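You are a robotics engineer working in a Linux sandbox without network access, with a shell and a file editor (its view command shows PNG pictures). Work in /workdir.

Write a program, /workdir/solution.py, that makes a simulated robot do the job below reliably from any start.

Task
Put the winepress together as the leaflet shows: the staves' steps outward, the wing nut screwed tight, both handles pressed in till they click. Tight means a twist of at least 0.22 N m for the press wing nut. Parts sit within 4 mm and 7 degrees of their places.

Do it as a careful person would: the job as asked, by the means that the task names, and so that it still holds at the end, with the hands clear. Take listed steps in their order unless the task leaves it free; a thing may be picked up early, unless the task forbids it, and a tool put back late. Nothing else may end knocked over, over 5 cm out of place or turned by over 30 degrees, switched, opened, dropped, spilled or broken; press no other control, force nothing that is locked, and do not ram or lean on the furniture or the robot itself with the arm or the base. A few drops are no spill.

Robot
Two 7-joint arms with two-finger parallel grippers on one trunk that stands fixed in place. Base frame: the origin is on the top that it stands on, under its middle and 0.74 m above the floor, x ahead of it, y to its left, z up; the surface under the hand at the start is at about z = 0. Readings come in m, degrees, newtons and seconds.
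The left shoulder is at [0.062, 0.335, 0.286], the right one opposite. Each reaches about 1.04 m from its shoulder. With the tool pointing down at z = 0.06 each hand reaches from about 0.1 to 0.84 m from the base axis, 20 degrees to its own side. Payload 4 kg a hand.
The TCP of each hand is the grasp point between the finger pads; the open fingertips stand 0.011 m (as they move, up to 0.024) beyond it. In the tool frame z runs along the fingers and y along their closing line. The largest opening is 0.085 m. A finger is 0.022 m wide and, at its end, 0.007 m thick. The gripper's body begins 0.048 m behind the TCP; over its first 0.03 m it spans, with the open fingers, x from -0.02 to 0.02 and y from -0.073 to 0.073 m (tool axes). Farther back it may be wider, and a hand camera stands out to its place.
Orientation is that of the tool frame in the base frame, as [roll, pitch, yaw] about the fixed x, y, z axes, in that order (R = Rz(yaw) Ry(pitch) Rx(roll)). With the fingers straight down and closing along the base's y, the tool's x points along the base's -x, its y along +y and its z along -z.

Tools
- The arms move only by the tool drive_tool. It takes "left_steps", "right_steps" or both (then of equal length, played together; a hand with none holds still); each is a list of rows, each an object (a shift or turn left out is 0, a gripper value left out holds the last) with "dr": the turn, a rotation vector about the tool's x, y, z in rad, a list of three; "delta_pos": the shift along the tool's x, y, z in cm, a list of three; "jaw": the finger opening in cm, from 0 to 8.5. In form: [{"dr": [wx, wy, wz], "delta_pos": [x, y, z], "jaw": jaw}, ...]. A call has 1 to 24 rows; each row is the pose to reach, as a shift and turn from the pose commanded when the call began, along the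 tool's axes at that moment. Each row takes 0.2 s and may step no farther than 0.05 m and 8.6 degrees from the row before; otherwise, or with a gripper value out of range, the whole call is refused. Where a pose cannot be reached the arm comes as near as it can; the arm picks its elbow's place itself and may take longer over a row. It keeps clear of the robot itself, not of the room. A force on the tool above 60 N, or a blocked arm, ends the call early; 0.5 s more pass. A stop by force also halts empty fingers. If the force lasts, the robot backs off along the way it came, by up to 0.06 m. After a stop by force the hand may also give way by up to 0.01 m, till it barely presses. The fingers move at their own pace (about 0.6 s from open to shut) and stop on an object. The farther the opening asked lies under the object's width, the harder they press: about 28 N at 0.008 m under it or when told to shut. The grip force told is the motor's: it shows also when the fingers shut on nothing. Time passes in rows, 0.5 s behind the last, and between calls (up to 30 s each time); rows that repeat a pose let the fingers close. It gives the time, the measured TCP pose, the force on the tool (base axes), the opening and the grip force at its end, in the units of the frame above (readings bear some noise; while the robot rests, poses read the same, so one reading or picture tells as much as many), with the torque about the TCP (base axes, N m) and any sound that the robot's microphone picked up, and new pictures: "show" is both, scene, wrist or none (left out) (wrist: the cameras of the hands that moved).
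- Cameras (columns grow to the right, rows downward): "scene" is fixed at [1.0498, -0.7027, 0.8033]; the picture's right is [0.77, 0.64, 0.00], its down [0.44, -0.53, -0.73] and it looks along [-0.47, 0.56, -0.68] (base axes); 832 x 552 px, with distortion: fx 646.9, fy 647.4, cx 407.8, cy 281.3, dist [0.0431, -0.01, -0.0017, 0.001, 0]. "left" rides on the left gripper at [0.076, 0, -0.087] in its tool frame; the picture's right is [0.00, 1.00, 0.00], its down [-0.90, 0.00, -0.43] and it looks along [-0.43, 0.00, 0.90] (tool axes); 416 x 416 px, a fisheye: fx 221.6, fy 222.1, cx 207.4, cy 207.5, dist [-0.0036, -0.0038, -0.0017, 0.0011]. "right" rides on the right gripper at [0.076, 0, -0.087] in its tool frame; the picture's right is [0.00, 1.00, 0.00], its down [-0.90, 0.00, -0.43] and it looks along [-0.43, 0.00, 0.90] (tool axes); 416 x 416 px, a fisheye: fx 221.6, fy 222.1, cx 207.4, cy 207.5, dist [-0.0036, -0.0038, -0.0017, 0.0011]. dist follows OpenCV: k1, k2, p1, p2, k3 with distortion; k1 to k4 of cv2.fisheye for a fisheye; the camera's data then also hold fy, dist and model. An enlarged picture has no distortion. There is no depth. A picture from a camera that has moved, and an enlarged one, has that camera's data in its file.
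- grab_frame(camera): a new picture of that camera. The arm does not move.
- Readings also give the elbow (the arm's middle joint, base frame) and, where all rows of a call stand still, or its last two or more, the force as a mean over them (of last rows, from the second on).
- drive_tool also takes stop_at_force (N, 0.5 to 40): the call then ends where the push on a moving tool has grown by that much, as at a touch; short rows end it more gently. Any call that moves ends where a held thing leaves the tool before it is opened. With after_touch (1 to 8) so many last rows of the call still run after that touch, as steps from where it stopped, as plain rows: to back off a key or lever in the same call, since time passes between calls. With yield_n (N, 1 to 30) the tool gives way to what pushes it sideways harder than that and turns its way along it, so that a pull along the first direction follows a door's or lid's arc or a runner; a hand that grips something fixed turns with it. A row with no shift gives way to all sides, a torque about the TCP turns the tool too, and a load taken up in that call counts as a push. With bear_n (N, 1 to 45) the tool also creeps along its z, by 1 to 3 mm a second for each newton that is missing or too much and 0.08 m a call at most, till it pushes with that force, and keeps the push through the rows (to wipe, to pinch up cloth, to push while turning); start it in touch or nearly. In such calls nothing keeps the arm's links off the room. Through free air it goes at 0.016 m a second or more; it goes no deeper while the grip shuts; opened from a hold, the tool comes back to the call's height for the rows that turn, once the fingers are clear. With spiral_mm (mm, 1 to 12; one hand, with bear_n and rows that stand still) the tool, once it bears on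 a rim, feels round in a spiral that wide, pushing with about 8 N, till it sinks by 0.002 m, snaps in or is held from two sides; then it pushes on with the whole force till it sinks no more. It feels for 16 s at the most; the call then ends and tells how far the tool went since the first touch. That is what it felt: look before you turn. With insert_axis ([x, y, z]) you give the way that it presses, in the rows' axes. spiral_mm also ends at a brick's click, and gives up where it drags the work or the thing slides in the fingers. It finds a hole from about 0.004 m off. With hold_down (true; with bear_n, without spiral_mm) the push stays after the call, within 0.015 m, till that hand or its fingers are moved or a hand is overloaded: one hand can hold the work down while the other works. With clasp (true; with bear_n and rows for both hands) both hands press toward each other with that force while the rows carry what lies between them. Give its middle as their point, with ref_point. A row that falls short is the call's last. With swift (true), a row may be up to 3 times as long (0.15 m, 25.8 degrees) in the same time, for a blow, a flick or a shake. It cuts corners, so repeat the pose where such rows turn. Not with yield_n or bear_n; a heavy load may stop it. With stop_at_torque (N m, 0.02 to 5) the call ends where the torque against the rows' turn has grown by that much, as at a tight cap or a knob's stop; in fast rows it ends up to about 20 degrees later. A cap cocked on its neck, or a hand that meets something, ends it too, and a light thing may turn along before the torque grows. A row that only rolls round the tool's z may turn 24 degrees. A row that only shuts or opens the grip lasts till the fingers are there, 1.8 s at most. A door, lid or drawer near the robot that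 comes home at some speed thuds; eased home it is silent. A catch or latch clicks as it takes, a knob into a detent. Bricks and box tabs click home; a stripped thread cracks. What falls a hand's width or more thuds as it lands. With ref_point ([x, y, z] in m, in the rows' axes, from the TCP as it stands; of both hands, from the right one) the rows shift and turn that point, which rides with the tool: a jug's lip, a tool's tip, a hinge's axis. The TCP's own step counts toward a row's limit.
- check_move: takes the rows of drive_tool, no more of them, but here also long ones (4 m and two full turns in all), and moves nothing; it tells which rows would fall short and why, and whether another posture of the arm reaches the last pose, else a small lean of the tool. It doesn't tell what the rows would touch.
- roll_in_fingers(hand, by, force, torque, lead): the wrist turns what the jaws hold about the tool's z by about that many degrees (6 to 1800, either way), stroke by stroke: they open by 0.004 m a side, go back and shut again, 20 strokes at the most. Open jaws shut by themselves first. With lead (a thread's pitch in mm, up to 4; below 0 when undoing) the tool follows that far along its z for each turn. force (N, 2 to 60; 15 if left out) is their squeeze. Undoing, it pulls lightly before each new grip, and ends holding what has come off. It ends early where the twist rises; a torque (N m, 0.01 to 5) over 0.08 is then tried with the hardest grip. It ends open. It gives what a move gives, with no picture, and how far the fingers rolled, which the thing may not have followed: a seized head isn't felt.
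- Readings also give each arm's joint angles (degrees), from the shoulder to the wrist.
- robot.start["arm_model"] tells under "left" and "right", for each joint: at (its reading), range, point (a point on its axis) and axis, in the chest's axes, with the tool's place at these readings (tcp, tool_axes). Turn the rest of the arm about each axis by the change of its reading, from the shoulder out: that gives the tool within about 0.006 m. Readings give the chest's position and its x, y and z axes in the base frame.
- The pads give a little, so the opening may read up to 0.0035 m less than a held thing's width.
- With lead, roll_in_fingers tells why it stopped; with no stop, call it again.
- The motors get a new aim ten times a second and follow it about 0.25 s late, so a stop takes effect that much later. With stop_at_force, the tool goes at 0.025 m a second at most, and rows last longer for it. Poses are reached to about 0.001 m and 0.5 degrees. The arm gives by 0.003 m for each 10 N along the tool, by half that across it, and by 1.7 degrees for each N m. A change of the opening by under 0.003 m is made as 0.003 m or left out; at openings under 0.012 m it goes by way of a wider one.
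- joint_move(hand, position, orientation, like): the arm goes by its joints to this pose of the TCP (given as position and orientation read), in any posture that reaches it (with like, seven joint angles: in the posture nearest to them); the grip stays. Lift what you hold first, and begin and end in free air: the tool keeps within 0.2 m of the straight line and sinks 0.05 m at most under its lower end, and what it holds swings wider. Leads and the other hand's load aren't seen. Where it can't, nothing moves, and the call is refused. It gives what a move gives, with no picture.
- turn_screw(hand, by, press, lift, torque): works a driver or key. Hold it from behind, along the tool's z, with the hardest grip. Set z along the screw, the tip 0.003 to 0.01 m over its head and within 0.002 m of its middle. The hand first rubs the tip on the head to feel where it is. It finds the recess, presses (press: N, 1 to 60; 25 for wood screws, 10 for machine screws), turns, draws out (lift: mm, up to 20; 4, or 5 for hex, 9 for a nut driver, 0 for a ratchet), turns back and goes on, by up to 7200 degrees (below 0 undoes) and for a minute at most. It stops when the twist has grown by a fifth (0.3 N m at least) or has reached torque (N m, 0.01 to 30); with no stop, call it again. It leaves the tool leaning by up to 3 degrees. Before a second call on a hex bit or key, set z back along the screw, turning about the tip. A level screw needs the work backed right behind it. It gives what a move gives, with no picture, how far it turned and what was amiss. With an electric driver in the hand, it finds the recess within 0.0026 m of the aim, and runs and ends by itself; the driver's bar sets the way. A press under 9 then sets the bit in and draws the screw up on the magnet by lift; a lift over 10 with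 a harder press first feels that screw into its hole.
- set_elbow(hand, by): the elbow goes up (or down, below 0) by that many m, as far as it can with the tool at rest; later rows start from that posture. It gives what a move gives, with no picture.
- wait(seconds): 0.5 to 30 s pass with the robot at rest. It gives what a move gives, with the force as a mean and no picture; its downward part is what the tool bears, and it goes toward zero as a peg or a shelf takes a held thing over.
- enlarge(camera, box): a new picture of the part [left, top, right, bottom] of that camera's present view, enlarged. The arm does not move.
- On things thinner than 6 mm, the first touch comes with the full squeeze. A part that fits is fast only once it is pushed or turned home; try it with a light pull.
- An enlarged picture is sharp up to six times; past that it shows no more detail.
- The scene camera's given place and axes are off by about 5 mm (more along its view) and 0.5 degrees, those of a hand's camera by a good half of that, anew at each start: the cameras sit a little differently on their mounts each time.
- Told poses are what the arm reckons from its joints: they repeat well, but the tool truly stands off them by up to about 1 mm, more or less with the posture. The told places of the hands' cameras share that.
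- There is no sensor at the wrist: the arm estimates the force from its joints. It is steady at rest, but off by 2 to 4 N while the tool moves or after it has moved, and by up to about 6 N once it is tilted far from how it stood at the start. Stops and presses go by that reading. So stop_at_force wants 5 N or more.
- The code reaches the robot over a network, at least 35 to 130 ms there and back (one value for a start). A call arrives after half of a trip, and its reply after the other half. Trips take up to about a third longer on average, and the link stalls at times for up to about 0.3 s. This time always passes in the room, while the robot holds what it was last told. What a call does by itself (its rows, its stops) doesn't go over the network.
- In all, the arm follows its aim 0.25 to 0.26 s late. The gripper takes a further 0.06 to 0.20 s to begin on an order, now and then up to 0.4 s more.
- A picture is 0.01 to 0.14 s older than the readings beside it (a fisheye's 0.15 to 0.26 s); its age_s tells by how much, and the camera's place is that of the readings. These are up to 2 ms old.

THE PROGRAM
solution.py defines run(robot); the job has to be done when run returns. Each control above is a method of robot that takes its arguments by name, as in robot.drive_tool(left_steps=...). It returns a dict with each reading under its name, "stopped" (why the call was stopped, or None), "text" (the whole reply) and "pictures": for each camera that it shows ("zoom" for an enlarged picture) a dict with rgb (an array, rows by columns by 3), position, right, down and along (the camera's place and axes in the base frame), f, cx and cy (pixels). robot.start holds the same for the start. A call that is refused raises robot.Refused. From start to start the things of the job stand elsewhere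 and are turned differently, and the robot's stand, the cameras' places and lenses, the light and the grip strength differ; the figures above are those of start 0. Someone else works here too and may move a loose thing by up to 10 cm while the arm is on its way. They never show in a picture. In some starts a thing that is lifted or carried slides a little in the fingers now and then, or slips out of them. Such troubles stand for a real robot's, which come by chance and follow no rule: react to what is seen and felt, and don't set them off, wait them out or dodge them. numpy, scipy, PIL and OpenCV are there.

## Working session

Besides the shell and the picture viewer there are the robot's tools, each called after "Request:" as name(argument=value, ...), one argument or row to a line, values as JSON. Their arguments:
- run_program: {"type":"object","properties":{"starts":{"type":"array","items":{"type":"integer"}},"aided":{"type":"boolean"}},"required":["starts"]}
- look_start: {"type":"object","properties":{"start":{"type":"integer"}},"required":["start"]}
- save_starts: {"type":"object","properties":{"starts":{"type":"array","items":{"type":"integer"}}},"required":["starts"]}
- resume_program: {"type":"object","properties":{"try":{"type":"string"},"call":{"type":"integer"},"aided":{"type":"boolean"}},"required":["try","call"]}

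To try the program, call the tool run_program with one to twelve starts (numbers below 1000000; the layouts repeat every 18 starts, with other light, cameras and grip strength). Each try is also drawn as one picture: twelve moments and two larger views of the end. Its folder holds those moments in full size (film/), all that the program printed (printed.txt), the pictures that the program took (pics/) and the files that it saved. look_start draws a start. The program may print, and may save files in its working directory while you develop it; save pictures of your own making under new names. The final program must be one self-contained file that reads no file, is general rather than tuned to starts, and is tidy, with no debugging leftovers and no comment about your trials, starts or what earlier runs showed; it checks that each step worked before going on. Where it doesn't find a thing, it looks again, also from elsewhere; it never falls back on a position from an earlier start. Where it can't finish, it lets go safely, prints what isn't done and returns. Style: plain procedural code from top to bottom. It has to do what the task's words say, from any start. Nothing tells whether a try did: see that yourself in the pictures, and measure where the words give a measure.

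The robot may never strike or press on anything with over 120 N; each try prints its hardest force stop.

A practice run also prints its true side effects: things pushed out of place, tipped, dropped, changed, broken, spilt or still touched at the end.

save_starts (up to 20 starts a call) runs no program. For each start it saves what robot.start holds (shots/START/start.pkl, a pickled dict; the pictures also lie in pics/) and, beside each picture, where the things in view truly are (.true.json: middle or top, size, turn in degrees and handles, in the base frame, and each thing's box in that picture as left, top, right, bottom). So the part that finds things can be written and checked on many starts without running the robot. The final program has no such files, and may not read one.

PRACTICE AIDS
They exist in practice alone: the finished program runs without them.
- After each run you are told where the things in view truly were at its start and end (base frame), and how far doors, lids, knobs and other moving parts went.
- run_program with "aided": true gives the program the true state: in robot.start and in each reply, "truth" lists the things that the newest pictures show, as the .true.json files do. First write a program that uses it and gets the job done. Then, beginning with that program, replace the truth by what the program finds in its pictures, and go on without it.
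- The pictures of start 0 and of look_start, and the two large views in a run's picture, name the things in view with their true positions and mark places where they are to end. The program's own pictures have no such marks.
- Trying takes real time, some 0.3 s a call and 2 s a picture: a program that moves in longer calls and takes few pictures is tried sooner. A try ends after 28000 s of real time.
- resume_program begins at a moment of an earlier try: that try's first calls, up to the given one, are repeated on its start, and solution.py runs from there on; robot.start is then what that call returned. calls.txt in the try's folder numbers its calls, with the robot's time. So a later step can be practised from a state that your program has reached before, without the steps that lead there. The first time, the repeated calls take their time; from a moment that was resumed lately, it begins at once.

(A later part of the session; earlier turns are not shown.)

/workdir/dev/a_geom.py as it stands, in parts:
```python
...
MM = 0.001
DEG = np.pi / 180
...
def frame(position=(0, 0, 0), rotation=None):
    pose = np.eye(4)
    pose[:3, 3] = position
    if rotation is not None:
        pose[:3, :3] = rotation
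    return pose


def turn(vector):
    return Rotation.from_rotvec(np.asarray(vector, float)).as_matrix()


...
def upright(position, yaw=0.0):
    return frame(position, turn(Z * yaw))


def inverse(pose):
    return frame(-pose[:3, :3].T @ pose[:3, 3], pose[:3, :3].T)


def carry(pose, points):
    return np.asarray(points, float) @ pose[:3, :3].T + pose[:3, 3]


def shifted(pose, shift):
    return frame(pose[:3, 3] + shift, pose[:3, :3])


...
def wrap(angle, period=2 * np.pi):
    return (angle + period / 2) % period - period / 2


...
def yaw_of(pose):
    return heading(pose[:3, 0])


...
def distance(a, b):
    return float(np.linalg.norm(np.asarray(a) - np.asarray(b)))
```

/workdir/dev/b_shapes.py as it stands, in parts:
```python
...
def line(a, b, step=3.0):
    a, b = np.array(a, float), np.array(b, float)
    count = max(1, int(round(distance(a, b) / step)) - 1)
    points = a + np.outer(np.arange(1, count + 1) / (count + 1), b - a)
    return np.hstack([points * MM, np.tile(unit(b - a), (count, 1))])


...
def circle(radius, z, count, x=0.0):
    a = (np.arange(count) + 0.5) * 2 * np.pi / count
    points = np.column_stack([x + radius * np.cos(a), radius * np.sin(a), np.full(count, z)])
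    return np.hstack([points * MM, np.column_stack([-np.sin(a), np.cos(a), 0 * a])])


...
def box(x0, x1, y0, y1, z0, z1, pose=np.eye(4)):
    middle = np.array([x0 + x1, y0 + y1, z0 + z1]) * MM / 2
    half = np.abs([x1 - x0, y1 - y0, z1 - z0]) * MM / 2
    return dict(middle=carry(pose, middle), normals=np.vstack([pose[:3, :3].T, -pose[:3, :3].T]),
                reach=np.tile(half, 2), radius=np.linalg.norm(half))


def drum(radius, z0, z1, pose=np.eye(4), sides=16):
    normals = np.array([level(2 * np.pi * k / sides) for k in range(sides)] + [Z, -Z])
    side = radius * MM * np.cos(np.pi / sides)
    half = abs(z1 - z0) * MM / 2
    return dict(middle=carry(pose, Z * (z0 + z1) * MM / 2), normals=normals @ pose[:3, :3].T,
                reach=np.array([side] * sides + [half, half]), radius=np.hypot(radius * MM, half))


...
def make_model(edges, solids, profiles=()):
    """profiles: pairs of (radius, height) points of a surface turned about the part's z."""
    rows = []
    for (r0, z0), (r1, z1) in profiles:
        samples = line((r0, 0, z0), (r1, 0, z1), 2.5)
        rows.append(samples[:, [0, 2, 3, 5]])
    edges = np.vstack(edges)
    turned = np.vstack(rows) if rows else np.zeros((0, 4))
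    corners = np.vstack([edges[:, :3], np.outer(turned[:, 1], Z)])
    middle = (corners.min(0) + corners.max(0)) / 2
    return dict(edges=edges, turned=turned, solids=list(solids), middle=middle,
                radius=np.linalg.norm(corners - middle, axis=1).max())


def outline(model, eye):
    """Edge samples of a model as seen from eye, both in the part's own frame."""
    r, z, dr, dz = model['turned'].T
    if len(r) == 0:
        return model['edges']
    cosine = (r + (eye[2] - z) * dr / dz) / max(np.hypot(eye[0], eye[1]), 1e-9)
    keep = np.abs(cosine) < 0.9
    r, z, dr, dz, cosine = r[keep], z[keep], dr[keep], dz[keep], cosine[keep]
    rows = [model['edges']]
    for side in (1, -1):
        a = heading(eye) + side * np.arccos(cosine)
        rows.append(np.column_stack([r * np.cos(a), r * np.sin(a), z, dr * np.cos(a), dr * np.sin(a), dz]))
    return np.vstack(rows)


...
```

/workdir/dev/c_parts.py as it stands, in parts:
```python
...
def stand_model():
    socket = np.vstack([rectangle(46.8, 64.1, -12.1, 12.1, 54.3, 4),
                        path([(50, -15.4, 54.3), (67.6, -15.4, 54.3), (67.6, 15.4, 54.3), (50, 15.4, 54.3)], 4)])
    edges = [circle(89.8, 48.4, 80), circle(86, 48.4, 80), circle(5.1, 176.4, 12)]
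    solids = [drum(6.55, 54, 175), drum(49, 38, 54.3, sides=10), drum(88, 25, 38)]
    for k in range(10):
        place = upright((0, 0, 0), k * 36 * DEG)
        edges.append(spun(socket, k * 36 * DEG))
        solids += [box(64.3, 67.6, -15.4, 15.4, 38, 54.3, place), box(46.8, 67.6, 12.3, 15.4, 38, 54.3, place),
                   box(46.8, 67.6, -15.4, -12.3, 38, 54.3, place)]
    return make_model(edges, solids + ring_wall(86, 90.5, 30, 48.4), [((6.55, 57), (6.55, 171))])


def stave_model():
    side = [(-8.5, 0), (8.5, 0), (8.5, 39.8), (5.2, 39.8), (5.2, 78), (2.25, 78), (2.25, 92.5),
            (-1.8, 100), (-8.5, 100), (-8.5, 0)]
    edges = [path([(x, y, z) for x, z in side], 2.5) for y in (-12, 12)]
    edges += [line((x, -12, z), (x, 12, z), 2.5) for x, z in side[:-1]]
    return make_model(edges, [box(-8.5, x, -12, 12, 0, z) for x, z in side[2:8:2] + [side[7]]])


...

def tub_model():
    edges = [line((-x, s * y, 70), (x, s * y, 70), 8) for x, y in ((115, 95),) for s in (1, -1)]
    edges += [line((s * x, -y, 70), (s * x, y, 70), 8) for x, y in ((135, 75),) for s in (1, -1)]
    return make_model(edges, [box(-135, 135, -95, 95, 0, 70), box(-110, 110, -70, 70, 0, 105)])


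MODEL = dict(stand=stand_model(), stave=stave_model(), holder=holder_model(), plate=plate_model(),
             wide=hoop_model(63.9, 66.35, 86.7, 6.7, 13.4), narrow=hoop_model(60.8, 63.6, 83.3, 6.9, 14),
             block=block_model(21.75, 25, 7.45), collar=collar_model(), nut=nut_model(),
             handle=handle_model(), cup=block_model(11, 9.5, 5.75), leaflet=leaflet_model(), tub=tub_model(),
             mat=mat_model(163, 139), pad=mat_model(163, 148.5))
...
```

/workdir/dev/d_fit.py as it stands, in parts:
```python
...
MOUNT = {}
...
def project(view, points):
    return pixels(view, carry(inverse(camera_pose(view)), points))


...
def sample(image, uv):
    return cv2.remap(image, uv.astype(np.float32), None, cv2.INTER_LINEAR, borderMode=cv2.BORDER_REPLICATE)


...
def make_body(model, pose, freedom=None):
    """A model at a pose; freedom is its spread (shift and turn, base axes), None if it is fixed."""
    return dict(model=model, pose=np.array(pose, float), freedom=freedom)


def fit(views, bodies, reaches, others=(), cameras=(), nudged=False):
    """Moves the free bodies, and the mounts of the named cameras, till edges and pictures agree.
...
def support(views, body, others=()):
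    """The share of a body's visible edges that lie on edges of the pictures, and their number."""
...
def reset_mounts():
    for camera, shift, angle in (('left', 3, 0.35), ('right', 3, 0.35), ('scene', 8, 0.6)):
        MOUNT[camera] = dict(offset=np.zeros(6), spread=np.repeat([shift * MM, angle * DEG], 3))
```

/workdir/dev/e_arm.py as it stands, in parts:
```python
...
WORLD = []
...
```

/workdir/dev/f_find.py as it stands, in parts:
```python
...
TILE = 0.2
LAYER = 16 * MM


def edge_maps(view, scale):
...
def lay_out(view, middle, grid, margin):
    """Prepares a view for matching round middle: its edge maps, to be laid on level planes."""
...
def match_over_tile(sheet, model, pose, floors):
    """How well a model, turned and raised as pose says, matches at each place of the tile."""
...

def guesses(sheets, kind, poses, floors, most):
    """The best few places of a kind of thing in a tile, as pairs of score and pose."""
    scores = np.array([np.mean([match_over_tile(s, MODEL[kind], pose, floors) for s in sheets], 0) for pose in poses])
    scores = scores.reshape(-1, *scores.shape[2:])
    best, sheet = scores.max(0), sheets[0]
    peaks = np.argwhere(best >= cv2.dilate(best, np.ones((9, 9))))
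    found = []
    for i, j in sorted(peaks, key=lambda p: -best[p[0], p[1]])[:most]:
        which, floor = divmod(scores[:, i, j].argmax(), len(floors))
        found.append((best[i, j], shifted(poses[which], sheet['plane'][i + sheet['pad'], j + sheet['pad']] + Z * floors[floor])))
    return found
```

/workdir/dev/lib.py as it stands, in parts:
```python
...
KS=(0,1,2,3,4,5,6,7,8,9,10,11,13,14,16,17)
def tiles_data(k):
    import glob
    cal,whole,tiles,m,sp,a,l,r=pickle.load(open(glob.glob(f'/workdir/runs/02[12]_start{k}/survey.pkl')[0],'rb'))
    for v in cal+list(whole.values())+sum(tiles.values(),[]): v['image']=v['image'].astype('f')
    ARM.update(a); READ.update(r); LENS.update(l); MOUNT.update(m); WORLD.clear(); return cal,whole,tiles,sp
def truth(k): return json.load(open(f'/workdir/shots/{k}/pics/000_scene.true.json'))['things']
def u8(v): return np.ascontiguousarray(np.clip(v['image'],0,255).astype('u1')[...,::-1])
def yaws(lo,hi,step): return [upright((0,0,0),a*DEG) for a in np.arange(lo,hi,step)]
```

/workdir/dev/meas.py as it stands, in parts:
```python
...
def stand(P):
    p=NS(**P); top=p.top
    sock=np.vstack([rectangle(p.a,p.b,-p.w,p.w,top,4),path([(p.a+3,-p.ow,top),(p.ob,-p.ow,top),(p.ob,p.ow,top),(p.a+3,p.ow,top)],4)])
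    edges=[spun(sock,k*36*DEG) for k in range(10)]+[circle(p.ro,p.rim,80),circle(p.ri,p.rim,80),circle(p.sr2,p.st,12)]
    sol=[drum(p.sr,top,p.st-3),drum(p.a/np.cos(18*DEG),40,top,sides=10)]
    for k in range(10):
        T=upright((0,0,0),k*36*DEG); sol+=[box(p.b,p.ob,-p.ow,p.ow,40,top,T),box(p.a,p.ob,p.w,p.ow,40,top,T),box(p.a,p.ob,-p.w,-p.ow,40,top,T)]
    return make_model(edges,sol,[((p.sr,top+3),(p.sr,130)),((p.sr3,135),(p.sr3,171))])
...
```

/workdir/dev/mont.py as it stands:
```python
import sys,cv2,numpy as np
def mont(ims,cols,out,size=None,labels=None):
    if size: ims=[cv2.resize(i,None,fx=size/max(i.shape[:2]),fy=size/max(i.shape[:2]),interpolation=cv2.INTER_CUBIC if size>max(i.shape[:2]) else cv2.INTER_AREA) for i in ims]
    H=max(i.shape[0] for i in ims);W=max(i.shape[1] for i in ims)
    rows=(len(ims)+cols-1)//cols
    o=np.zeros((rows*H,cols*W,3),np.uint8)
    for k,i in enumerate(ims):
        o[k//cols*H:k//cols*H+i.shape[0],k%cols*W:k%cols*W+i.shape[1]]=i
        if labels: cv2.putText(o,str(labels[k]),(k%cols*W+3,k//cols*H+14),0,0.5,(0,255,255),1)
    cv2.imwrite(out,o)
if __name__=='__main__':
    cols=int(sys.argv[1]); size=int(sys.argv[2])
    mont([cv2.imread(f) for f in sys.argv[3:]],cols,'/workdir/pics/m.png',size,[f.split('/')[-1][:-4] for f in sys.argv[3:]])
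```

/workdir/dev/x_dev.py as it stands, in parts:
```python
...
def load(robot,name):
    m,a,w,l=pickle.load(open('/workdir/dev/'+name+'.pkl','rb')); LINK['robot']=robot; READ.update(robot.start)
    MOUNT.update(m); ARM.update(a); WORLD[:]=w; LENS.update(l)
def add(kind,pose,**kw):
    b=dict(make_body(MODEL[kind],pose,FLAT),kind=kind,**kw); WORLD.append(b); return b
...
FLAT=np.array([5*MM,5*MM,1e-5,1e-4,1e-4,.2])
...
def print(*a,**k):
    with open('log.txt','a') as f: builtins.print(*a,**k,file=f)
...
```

View /workdir/pics/m.png

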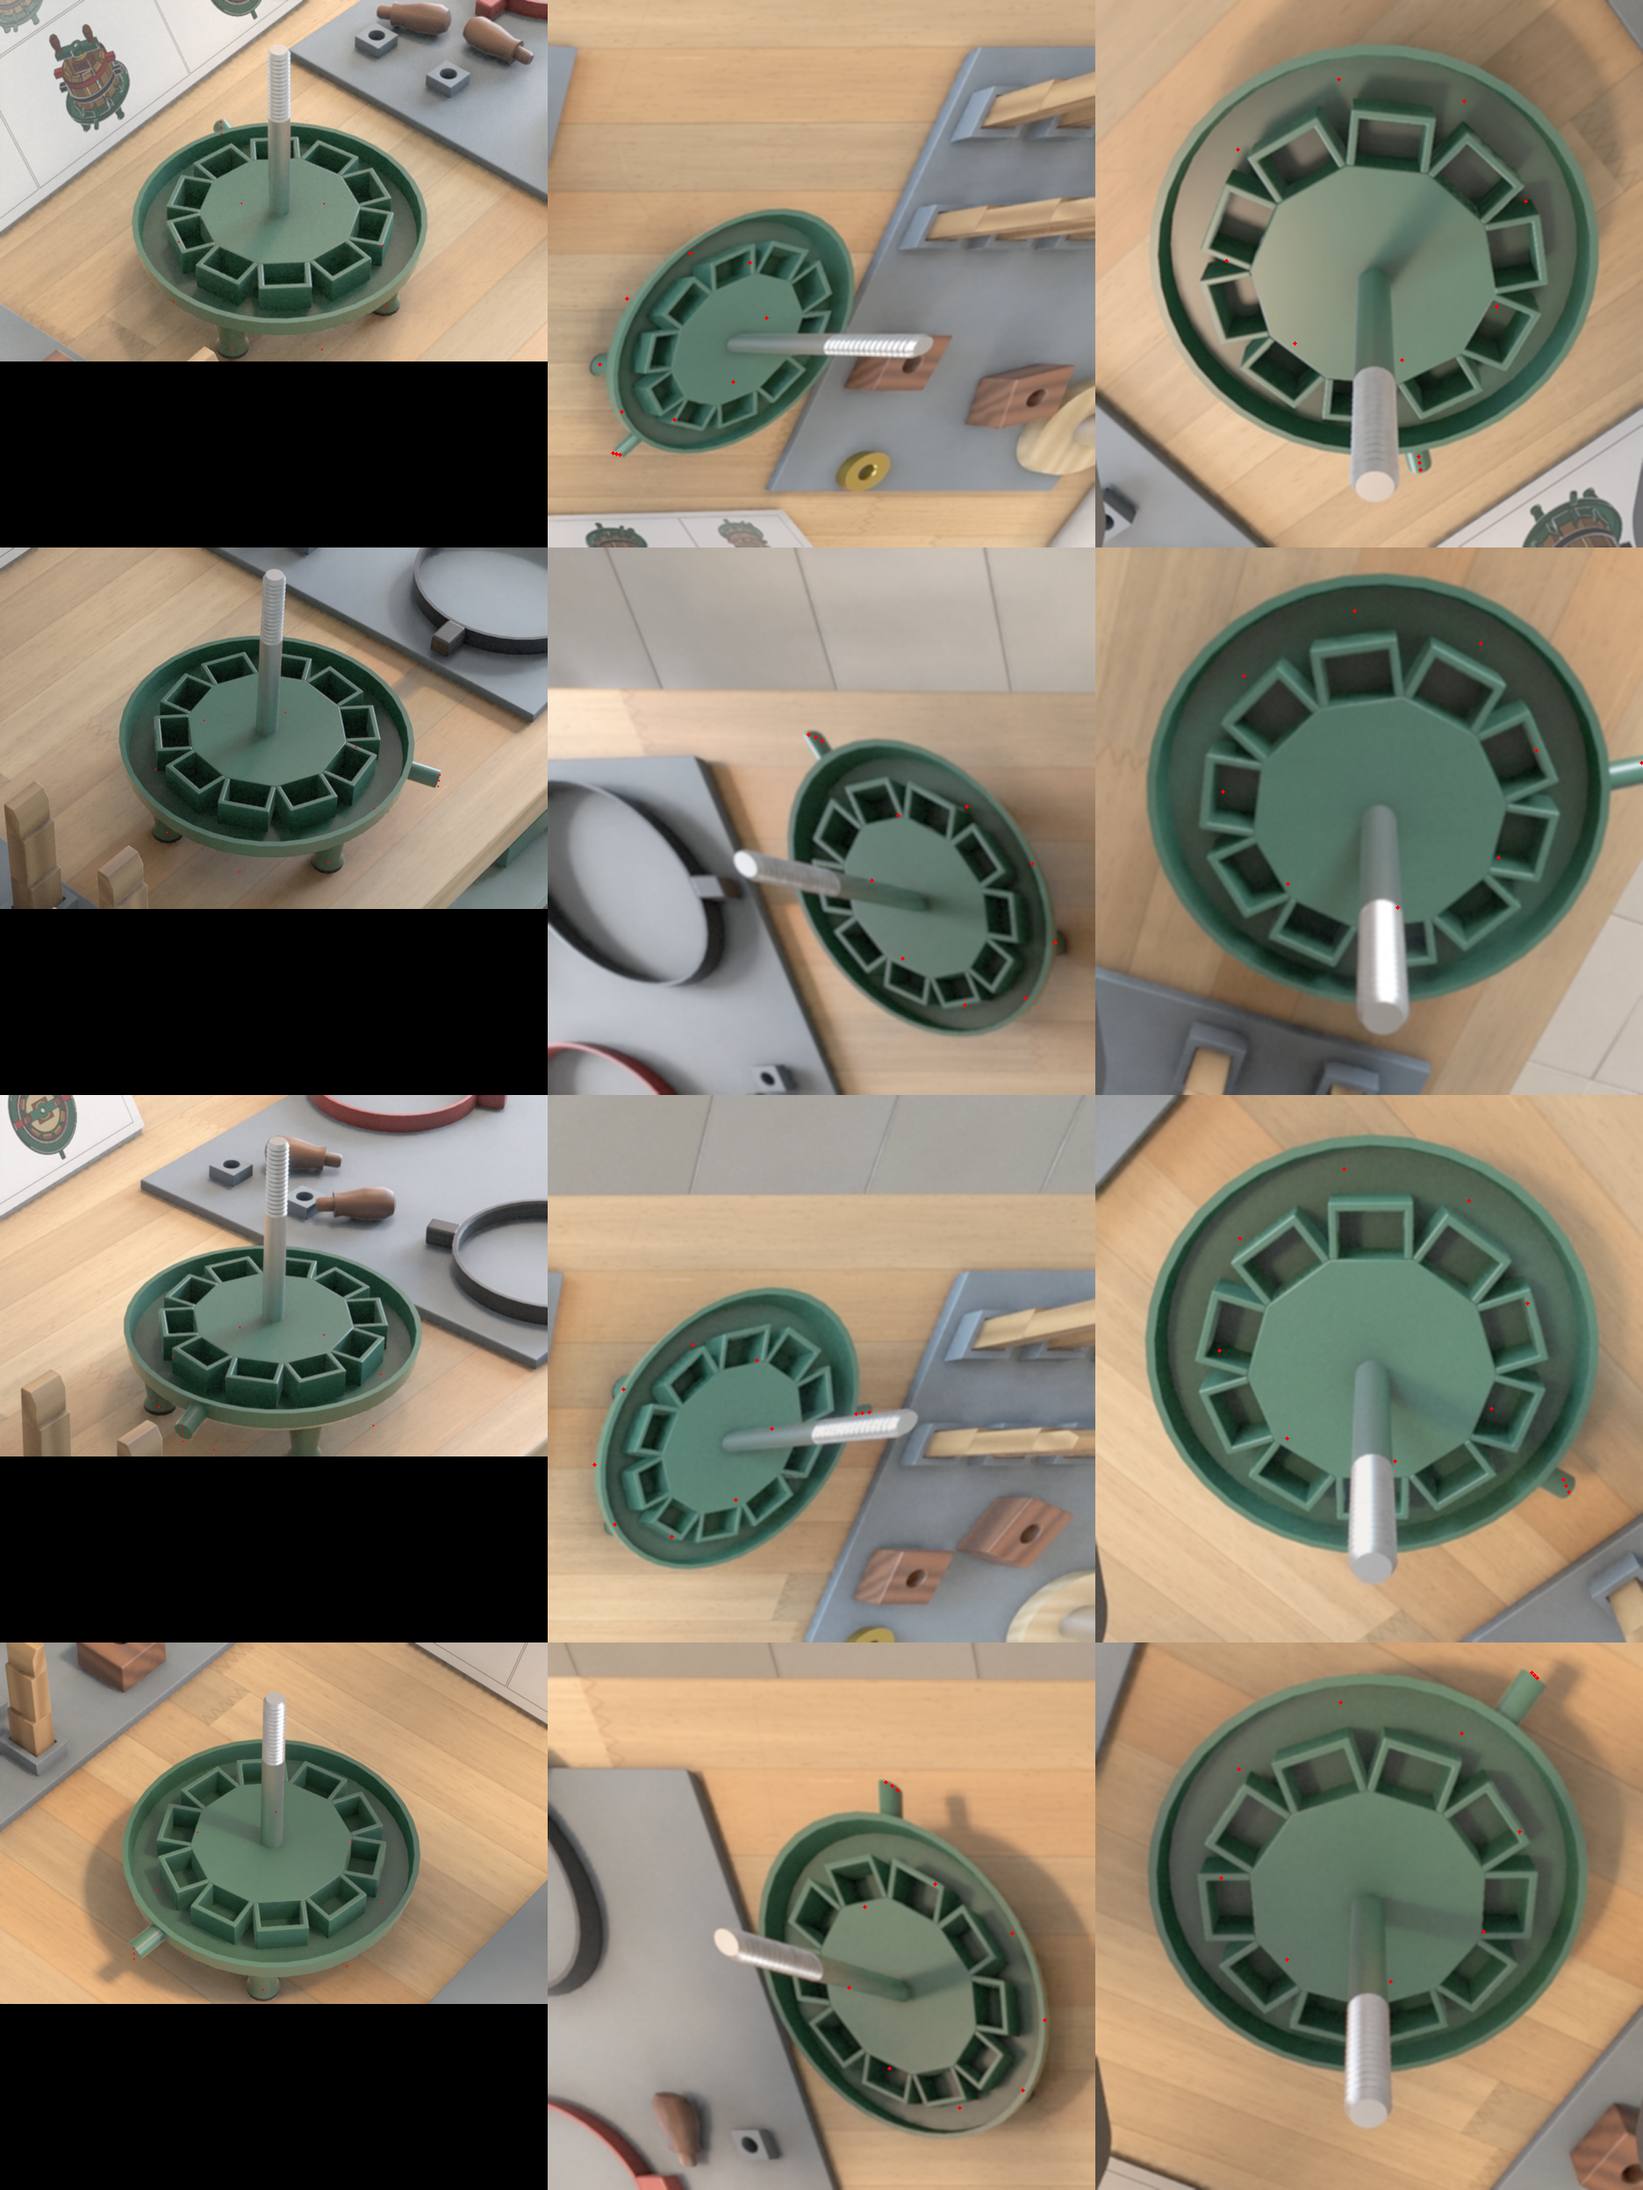

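```bash
cd /workdir; python3 - <<'E'
s=open('/workdir/dev/b_shapes.py').read()
old=s[s.index("    edges = np.vstack(edges)\n    turned"):s.index("def outline(")]
new='''    edges = np.vstack(edges)
    turned = np.vstack(rows) if rows else np.zeros((0, 4))
    points = np.vstack([edges[:, :3]] + [circle(r / MM, z / MM, 8)[:, :3] for r, z in turned[:, :2]])
    middle = (points.min(0) + points.max(0)) / 2
    return dict(edges=edges, turned=turned, solids=list(solids), points=points, middle=middle,
                radius=np.linalg.norm(points - middle, axis=1).max())


'''
s=s.replace(old,new)
s+='''

def gap(points, solids, most=0.03):
    """How near the points come to the solids, up to most; below 0 they are inside one."""
    if not solids:
        return most
    middles = np.array([s['middle'] for s in solids])
    outside = np.maximum(0, np.maximum(points.min(0) - middles, middles - points.max(0)))
    bounds = np.linalg.norm(outside, axis=1) - [s['radius'] for s in solids]
    for k in np.argsort(bounds):
        if bounds[k] > most:
            break
        solid = solids[k]
        most = min(most, ((points - solid['middle']) @ solid['normals'].T - solid['reach']).max(1).min())
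    return most
'''
open('/workdir/dev/b_shapes.py','w').write(s)
s=open('/workdir/dev/c_parts.py').read()
s=s.replace("drum(49, 38, 54.3, sides=10), drum(88, 25, 38)]","drum(49, 36, 54.3, sides=10), drum(88, 25, 36), drum(76, 0, 25)]")
s=s.replace("15.4, 38, 54.3","15.4, 36, 54.3").replace("-12.3, 38, 54.3","-12.3, 36, 54.3")
s=s.replace("def stave_model():",'''def spout_model():
    return make_model([circle(5.3, 14, 14)], [drum(5.3, -4, 14)], [((5.3, -1), (5.3, 15))])


def stave_model():''')
s=s.replace("MODEL = dict(stand=stand_model(),","MODEL = dict(stand=stand_model(), spout=spout_model(),")
open('/workdir/dev/c_parts.py','w').write(s)
s=open('/workdir/dev/f_find.py').read()
s=s[:s.index("def guesses(")]+'''def match_poses(sheets, kind, poses, floors):
    return np.array([np.mean([match_over_tile(s, MODEL[kind], pose, floors) for s in sheets], 0) for pose in poses])


def guesses(sheets, kind, poses, floors, most):
    """The best few places of a kind of thing in a tile, as pairs of score and pose."""
    scores, sheet = match_poses(sheets, kind, poses, floors), sheets[0]
    scores = scores.reshape(-1, *scores.shape[2:])
    best = scores.max(0)
    peaks = np.argwhere(best >= cv2.dilate(best, np.ones((9, 9))))
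    found = []
    for i, j in sorted(peaks, key=lambda p: -best[p[0], p[1]])[:most]:
        which, floor = divmod(scores[:, i, j].argmax(), len(floors))
        place = sheet['plane'][i + sheet['pad'], j + sheet['pad']] + Z * floors[floor]
        found.append((best[i, j], shifted(poses[which], place)))
    return found


def resting(kind, lean=(0, 0, 0), period=360, step=360):
    """Poses of a thing that lies on a level top, leaned by a turn vector (degrees), at a range of yaws."""
    pose = frame(rotation=turn(np.multiply(lean, DEG)))
    if any(lean):
        model = MODEL[kind]
        pose = shifted(pose, -np.r_[carry(pose, model['middle'])[:2], carry(pose, model['points'])[:, 2].min()])
    return [upright((0, 0, 0), yaw * DEG) @ pose for yaw in np.arange(0, period, step)]


def align_cameras(stand, views):
    """Works out the stand's pose and how the cameras sit on their mounts from views of the stand."""
    middle = stand['pose'][:3, 3]
    sheets = [lay_out(view, middle, 1.5 * MM, 0.12) for view in views]
    poses = resting('stand', period=36, step=3)
    peaks = [match_poses([sheet], 'stand', poses, [0]).max((1, 2, 3)) for sheet in sheets]
    pose = poses[np.sum(peaks, 0).argmax()]
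    places = [guesses([sheet], 'stand', [pose], [0], 1)[0][1][:3, 3] for sheet in sheets]
    stand['pose'] = shifted(pose, np.median(places, 0))
    for view, place in zip(views, places):
        view['nudge'][:3] = (stand['pose'][:3, 3] - place).clip(-0.02, 0.02) @ view['told'][:3, :3]
    stand['freedom'] = FLAT
    fit(views, [stand], [3 * MM, 3 * MM, 2 * MM, 1.2 * MM, 1.2 * MM], cameras=tuple(MOUNT), nudged=True)


def face_spout(stand, views):
    """Turns the stand by whole sockets till its spout is where the views show it."""
    place = frame((0, -92 * MM, 38 * MM), turn(X * 90 * DEG))
    poses = [stand['pose'] @ upright((0, 0, 0), k * 36 * DEG) for k in range(10)]
    stand['pose'] = max(poses, key=lambda pose: support(views, make_body(MODEL['spout'], pose @ place), [stand])[0])
'''
s=s.replace("LAYER = 16 * MM\n","LAYER = 16 * MM\nFLAT = np.array([5 * MM, 5 * MM, 1e-5, 1e-4, 1e-4, 0.2])\n")
open('/workdir/dev/f_find.py','w').write(s)
E
cat > /tmp/t5.py <<'E'
exec(open('/workdir/dev/lib.py').read())
out={}
for k in KS:
    cal,whole,tiles,sp=tiles_data(k); reset_mounts(); t0=time.time()
    for v in cal: v['nudge']=np.zeros(6)
    st=add('stand',upright(sp[:3,3]+(.004,-.003,0))); align_cameras(st,cal); t1=time.time()-t0
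    place = frame((0, -92 * MM, 38 * MM), turn(X * 90 * DEG))
    sc=sorted([round(support(cal,make_body(MODEL['spout'],st['pose']@upright((0,0,0),j*36*DEG)@place),[st])[0],2) for j in range(10)])[-2:]
    face_spout(st,cal); T=truth(k)[0]; tp=upright(T['centre'],T['yaw']*DEG)@frame((0,.0085,0))
    print(k,round(t1,1),(st['pose'][:2,3]-tp[:2,3])*1000,round(wrap(yaw_of(st['pose'])-T['yaw']*DEG)/DEG,1),sc,min(round(support([v],st)[0],2) for v in cal),MOUNT['scene']['offset'][:3]*1000,MOUNT['scene']['offset'][3:]/DEG)
    out[k]=({c:dict(m) for c,m in MOUNT.items()},st['pose'],[v['nudge'] for v in cal])
pickle.dump(out,open('/workdir/dev/cals.pkl','wb'))
E
python3 /tmp/t5.py
```

```text
0 3.5 [-0.29  0.11] -0.5 [0.24, 0.84] 0.96 [ -0.13   3.7  -10.08] [ 0.06 -0.26  0.24]
1 3.3 [-0.78  0.7 ] 0.2 [0.23, 0.89] 0.95 [ 0.71  3.26 -2.64] [ 0.32 -0.16  0.07]
2 3.3 [0.61 0.36] 0.1 [0.21, 0.89] 0.91 [-2.78 -0.54  6.58] [ 0.1   0.16 -0.45]
3 2.9 [-0.01 -1.13] 0.3 [0.23, 0.74] 0.96 [-5.4   1.03  4.32] [ 0.25 -0.17 -0.42]
4 3.1 [ 1.04 -1.35] -0.4 [0.27, 0.87] 0.7 [-0.99  2.07 10.76] [-0.02 -0.35  0.69]
5 3.0 [0.5  0.43] -0.0 [0.23, 0.85] 0.81 [ 4.09  1.81 -1.65] [-0.41  0.08  0.47]
6 3.1 [-0.22  1.74] -0.3 [0.21, 0.86] 0.96 [ 6.23 -1.02  5.19] [ 0.74 -0.37 -0.2 ]
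7 3.1 [0.  1.2] -0.3 [0.22, 0.77] 0.95 [-1.28 -2.12  2.23] [ 0.46 -0.18 -0.34]
8 3.2 [0.28 0.57] -0.3 [0.2, 0.77] 0.93 [-0.32 -1.7   5.17] [-0.09  0.06 -0.01]
9 3.1 [-0.51  0.76] 0.1 [0.22, 0.89] 0.88 [1.68 3.65 0.5 ] [-0.15 -0.04  0.26]
10 3.3 [0.8  0.08] -0.5 [0.2, 0.88] 0.8 [ 1.83 -2.59  6.63] [-0.24 -0.13  0.17]
11 3.5 [0.38 0.96] -0.2 [0.14, 0.82] 0.94 [-3.68 -0.45  1.79] [-0.33  0.   -0.04]
13 3.2 [-1.05 -1.24] -0.3 [0.16, 0.82] 0.82 [ 0.48 -3.88  4.3 ] [ 0.09  0.27 -0.06]
14 3.4 [-1.24  1.11] 0.2 [0.23, 0.75] 0.95 [-1.73  0.95 -3.67] [0.07 0.17 0.5 ]
16 3.4 [ 0.37 -0.48] 0.4 [0.2, 0.81] 0.94 [  0.76  -3.55 -13.07] [-0.22  0.2  -0.12]
17 3.4 [1.14 0.21] -0.1 [0.23, 0.86] 0.87 [-1.91  2.42 -3.6 ] [ 0.17 -0.47  0.3 ]
```

```bash
cd /workdir; cat >> dev/lib.py <<'E'
def ready(k):
    cal,whole,tiles,sp=tiles_data(k); m,sp,nu=pickle.load(open('/workdir/dev/cals.pkl','rb'))[k]; MOUNT.update(m)
    for v,n in zip(cal,nu): v['nudge']=n
    st=add('stand',sp); return cal,whole,tiles,st
E
cat > /tmp/t6.py <<'E'
exec(open('/workdir/dev/lib.py').read())
for k in (0,9,11):
    cal,whole,tiles,st=ready(k)
ims=[]
cal,whole,tiles,st=ready(0)
for v in tiles[.3,-.5]+tiles[.5,-.5]+[whole['scene'],whole['right']]: ims.append(u8(v))
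mont(ims,3,'/workdir/pics/m.png',640)
for z in (.06,.07,.08,.09):
    o=[]
    for v in (whole['right'],whole['scene']):
        xs=np.arange(.56,.2,-.001); ys=np.arange(-.48,-.78,-.001)
        G=np.stack(np.broadcast_arrays(xs[:,None],ys[None,:],z),-1); o.append(sample(v['image'],project(v,G)).mean(-1))
    im=np.stack([o[0],o[1],o[1]],-1).clip(0,255).astype('u1'); ims.append(im)
mont(ims[-4:],4,'/workdir/pics/m.png',540,[60,70,80,90])
E
python3 /tmp/t6.py
```

```text
(no output)
```

View /workdir/pics/m.png

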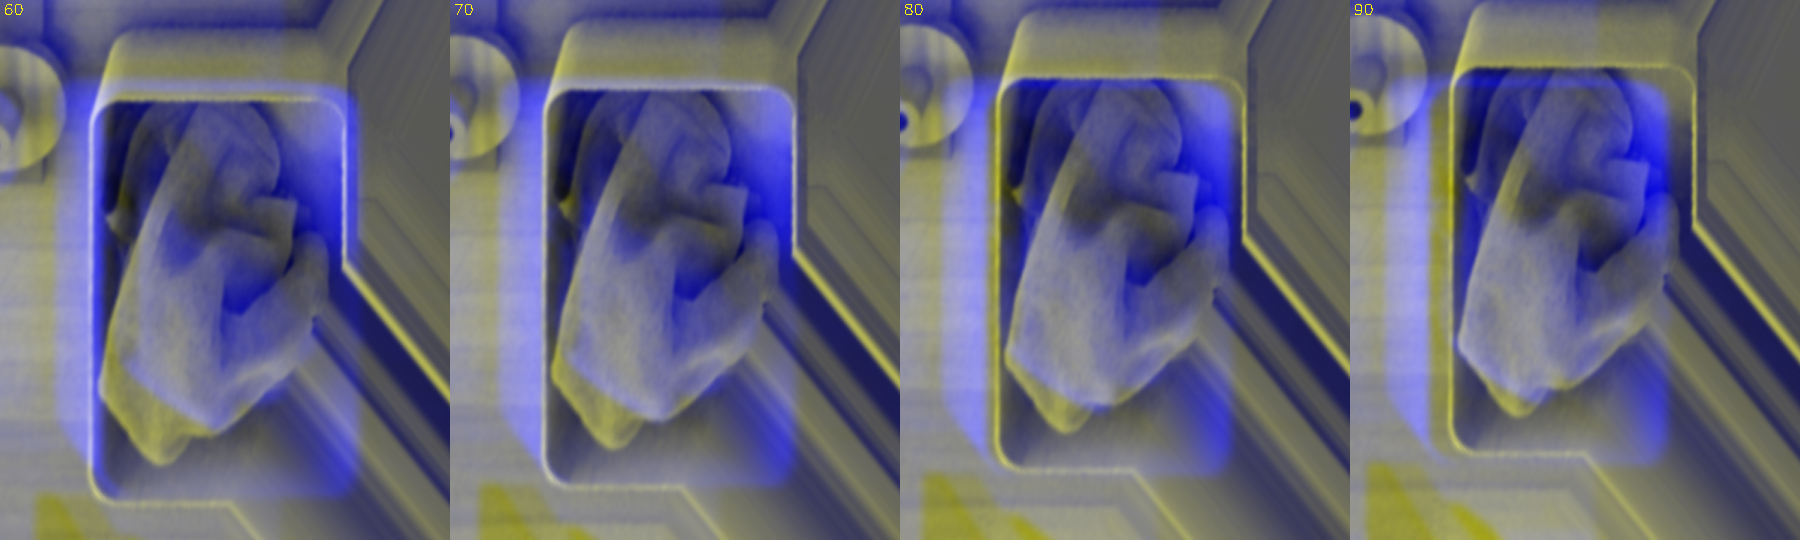

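```bash
cd /workdir; python3 - <<'E'
s=open('/workdir/dev/c_parts.py').read()
old=s[s.index("def tub_model"):s.index("MODEL = dict(")]
s=s.replace(old,'''def tub_model():
    edges = [line((-115, s * 84, 70), (115, s * 84, 70), 8) for s in (1, -1)]
    edges += [line((s * 133, -66, 70), (s * 133, 66, 70), 8) for s in (1, -1)]
    return make_model(edges, [box(-133, 133, -84, 84, 0, 70), box(-110, 110, -70, 70, 0, 100)])


''')
open('/workdir/dev/c_parts.py','w').write(s)
E
cat > /tmp/t3.py <<'E'
exec(open('/workdir/dev/lib.py').read())
out={}
for k in KS:
    cal,whole,tiles,st=ready(k); views=list(whole.values())
    t0=time.time(); C={}
    for x in (.3,.5,.7):
        for y in np.arange(-.7,.51,.2):
            sheets=[lay_out(v,np.array([x,y,0]),4*MM,.36) for v in (whole['left' if y>0 else 'right'],whole['scene'])]
            for kind,poses in (('mat',yaws(-8,9,2)),('pad',yaws(-8,9,2)),('leaflet',yaws(-8,9,2)),('tub',yaws(-8,9,4))):
                C.setdefault(kind,[]).extend(guesses(sheets,kind,poses,[0],2))
    s=f'{k} {time.time()-t0:.0f}s '
    for kind,c in C.items():
        c.sort(key=lambda g:-g[0]); B=[]
        for sc,p in c[:5]:
            b=make_body(MODEL[kind],p,np.array([10*MM,10*MM,1e-5,1e-4,1e-4,.1])); fit(views,[b],[8*MM,5*MM,3*MM],WORLD); b['sc']=sc; B.append(b)
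        B.sort(key=lambda b:-b['support']); b=B[0]; o=[x for x in B if distance(x['pose'][:3,3],b['pose'][:3,3])>.006]
        s+=f"| {kind} {np.round(b['pose'][:2,3]*1000)} {yaw_of(b['pose'])/DEG:.1f} {b['sc']:.2f} {b['support']:.2f}/{o[0]['support'] if o else 0:.2f} "
        out[k,kind]=b['pose']
    T=[t for t in truth(k) if 'stave' in t['name']]
    print(s,carry(inverse(out[k,'mat']),np.mean([t['centre'] for t in T],0))[:2]*1000)
pickle.dump(out,open('/workdir/dev/big.pkl','wb'))
E
python3 /tmp/t3.py
```

```text
0 13s | mat [ 560. -355.] -0.3 0.23 0.71/0.71 | pad [570. 232.] -3.1 0.24 0.95/0.61 | leaflet [374. -29.] 1.2 0.19 0.74/0.54 | tub [ 367. -628.] -0.0 0.21 0.97/0.76  [89.91  0.07]
1 12s | mat [ 559. -305.] 0.0 0.19 0.70/0.66 | pad [559. 273.] 0.8 0.24 0.85/0.57 | leaflet [360. -17.] 2.7 0.17 0.73/0.51 | tub [ 373. -578.] -0.0 0.22 0.88/0.79  [90.72 -0.32]
2 12s | mat [466. 277.] -0.7 0.19 0.73/0.72 | pad [466. 287.] -0.7 0.27 0.86/0.61 | leaflet [263. -12.] -0.3 0.09 0.77/0.54 | tub [ 267. -579.] 0.0 0.16 0.99/0.53  [  91.5  -580.82]
3 13s | mat [512. 268.] 1.0 0.17 0.75/0.67 | pad [512. 279.] 0.9 0.25 0.92/0.62 | leaflet [311.  17.] -4.1 0.17 0.73/0.57 | tub [ 319. -581.] 0.6 0.27 0.91/0.63  [  77.64 -574.86]
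4 13s | mat [561. 364.] 0.1 0.18 0.76/0.60 | pad [561. 374.] -0.0 0.25 0.88/0.59 | leaflet [364.  41.] 3.6 0.17 0.73/0.55 | tub [ 369. -480.] 0.0 0.16 0.98/0.53  [  88.25 -569.11]
5 13s | mat [514. 271.] 1.4 0.17 0.73/0.71 | pad [514. 281.] 1.5 0.26 0.91/0.59 | leaflet [321. -74.] 0.2 0.17 0.77/0.49 | tub [ 319. -578.] 0.0 0.16 0.96/0.47  [  67.1  -580.78]
6 13s | mat [560. 266.] -0.1 0.18 0.80/0.75 | pad [560. 276.] -0.1 0.26 0.93/0.57 | leaflet [370.   8.] -0.4 0.18 0.71/0.50 | tub [ 369. -578.] -0.1 0.19 0.83/0.74  [  88.92 -570.19]
7 13s | mat [ 461. -303.] -0.2 0.19 0.75/0.70 | pad [462. 277.] -0.1 0.30 0.72/0.64 | leaflet [264. -35.] 1.7 0.17 0.80/0.56 | tub [ 276. -578.] -0.1 0.27 0.90/0.67  [89.1  -1.33]
8 13s | mat [ 512. -305.] 0.0 0.24 0.75/0.61 | pad [511. 276.] -0.0 0.25 0.78/0.59 | leaflet [312. -25.] 3.3 0.22 0.78/0.52 | tub [ 319. -578.] -0.1 0.28 0.99/0.55  [88.45 -0.21]
9 12s | mat [559. 216.] -0.1 0.17 0.75/0.74 | pad [559. 226.] -0.2 0.25 0.80/0.60 | leaflet [369. -72.] -0.1 0.21 0.72/0.52 | tub [ 367. -628.] -0.3 0.22 0.99/0.44  [  91.51 -570.59]
10 12s | mat [ 511. -305.] -0.0 0.23 0.70/0.61 | pad [515. 297.] 3.1 0.23 0.81/0.60 | leaflet [312. -79.] -3.8 0.18 0.79/0.51 | tub [ 318. -574.] -0.0 0.26 0.73/0.60  [88.96 -0.06]
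11 13s | mat [ 510. -304.] -0.0 0.26 0.70/0.62 | pad [533. 269.] 0.1 0.31 0.80/0.57 | leaflet [311.  10.] 4.2 0.14 0.71/0.58 | tub [ 318. -578.] 0.3 0.23 0.97/0.86  [89.78 -0.46]
13 13s | mat [559. 213.] -0.0 0.23 0.76/0.75 | pad [559. 224.] -0.2 0.30 0.76/0.54 | leaflet [366. -91.] -2.1 0.19 0.70/0.51 | tub [ 372. -631.] 0.1 0.28 0.88/0.63  [  91.21 -568.22]
14 13s | mat [ 559. -254.] -0.1 0.20 0.75/0.72 | pad [560. 326.] -0.2 0.26 0.80/0.52 | leaflet [364.  96.] -1.2 0.16 0.73/0.58 | tub [ 374. -528.] -0.4 0.28 0.94/0.62  [91.11 -0.7 ]
16 13s | mat [ 511. -205.] 0.1 0.21 0.72/0.71 | pad [512. 375.] -0.1 0.24 0.82/0.66 | leaflet [309.  48.] -3.8 0.14 0.74/0.46 | tub [ 320. -479.] 0.0 0.14 0.97/0.53  [89.11  0.31]
17 12s | mat [ 512. -255.] -0.0 0.23 0.76/0.71 | pad [512. 326.] -0.1 0.28 0.87/0.62 | leaflet [322.  28.] -0.2 0.15 0.74/0.34 | tub [ 320. -528.] 0.2 0.20 0.91/0.51  [87.56 -0.2 ]
```

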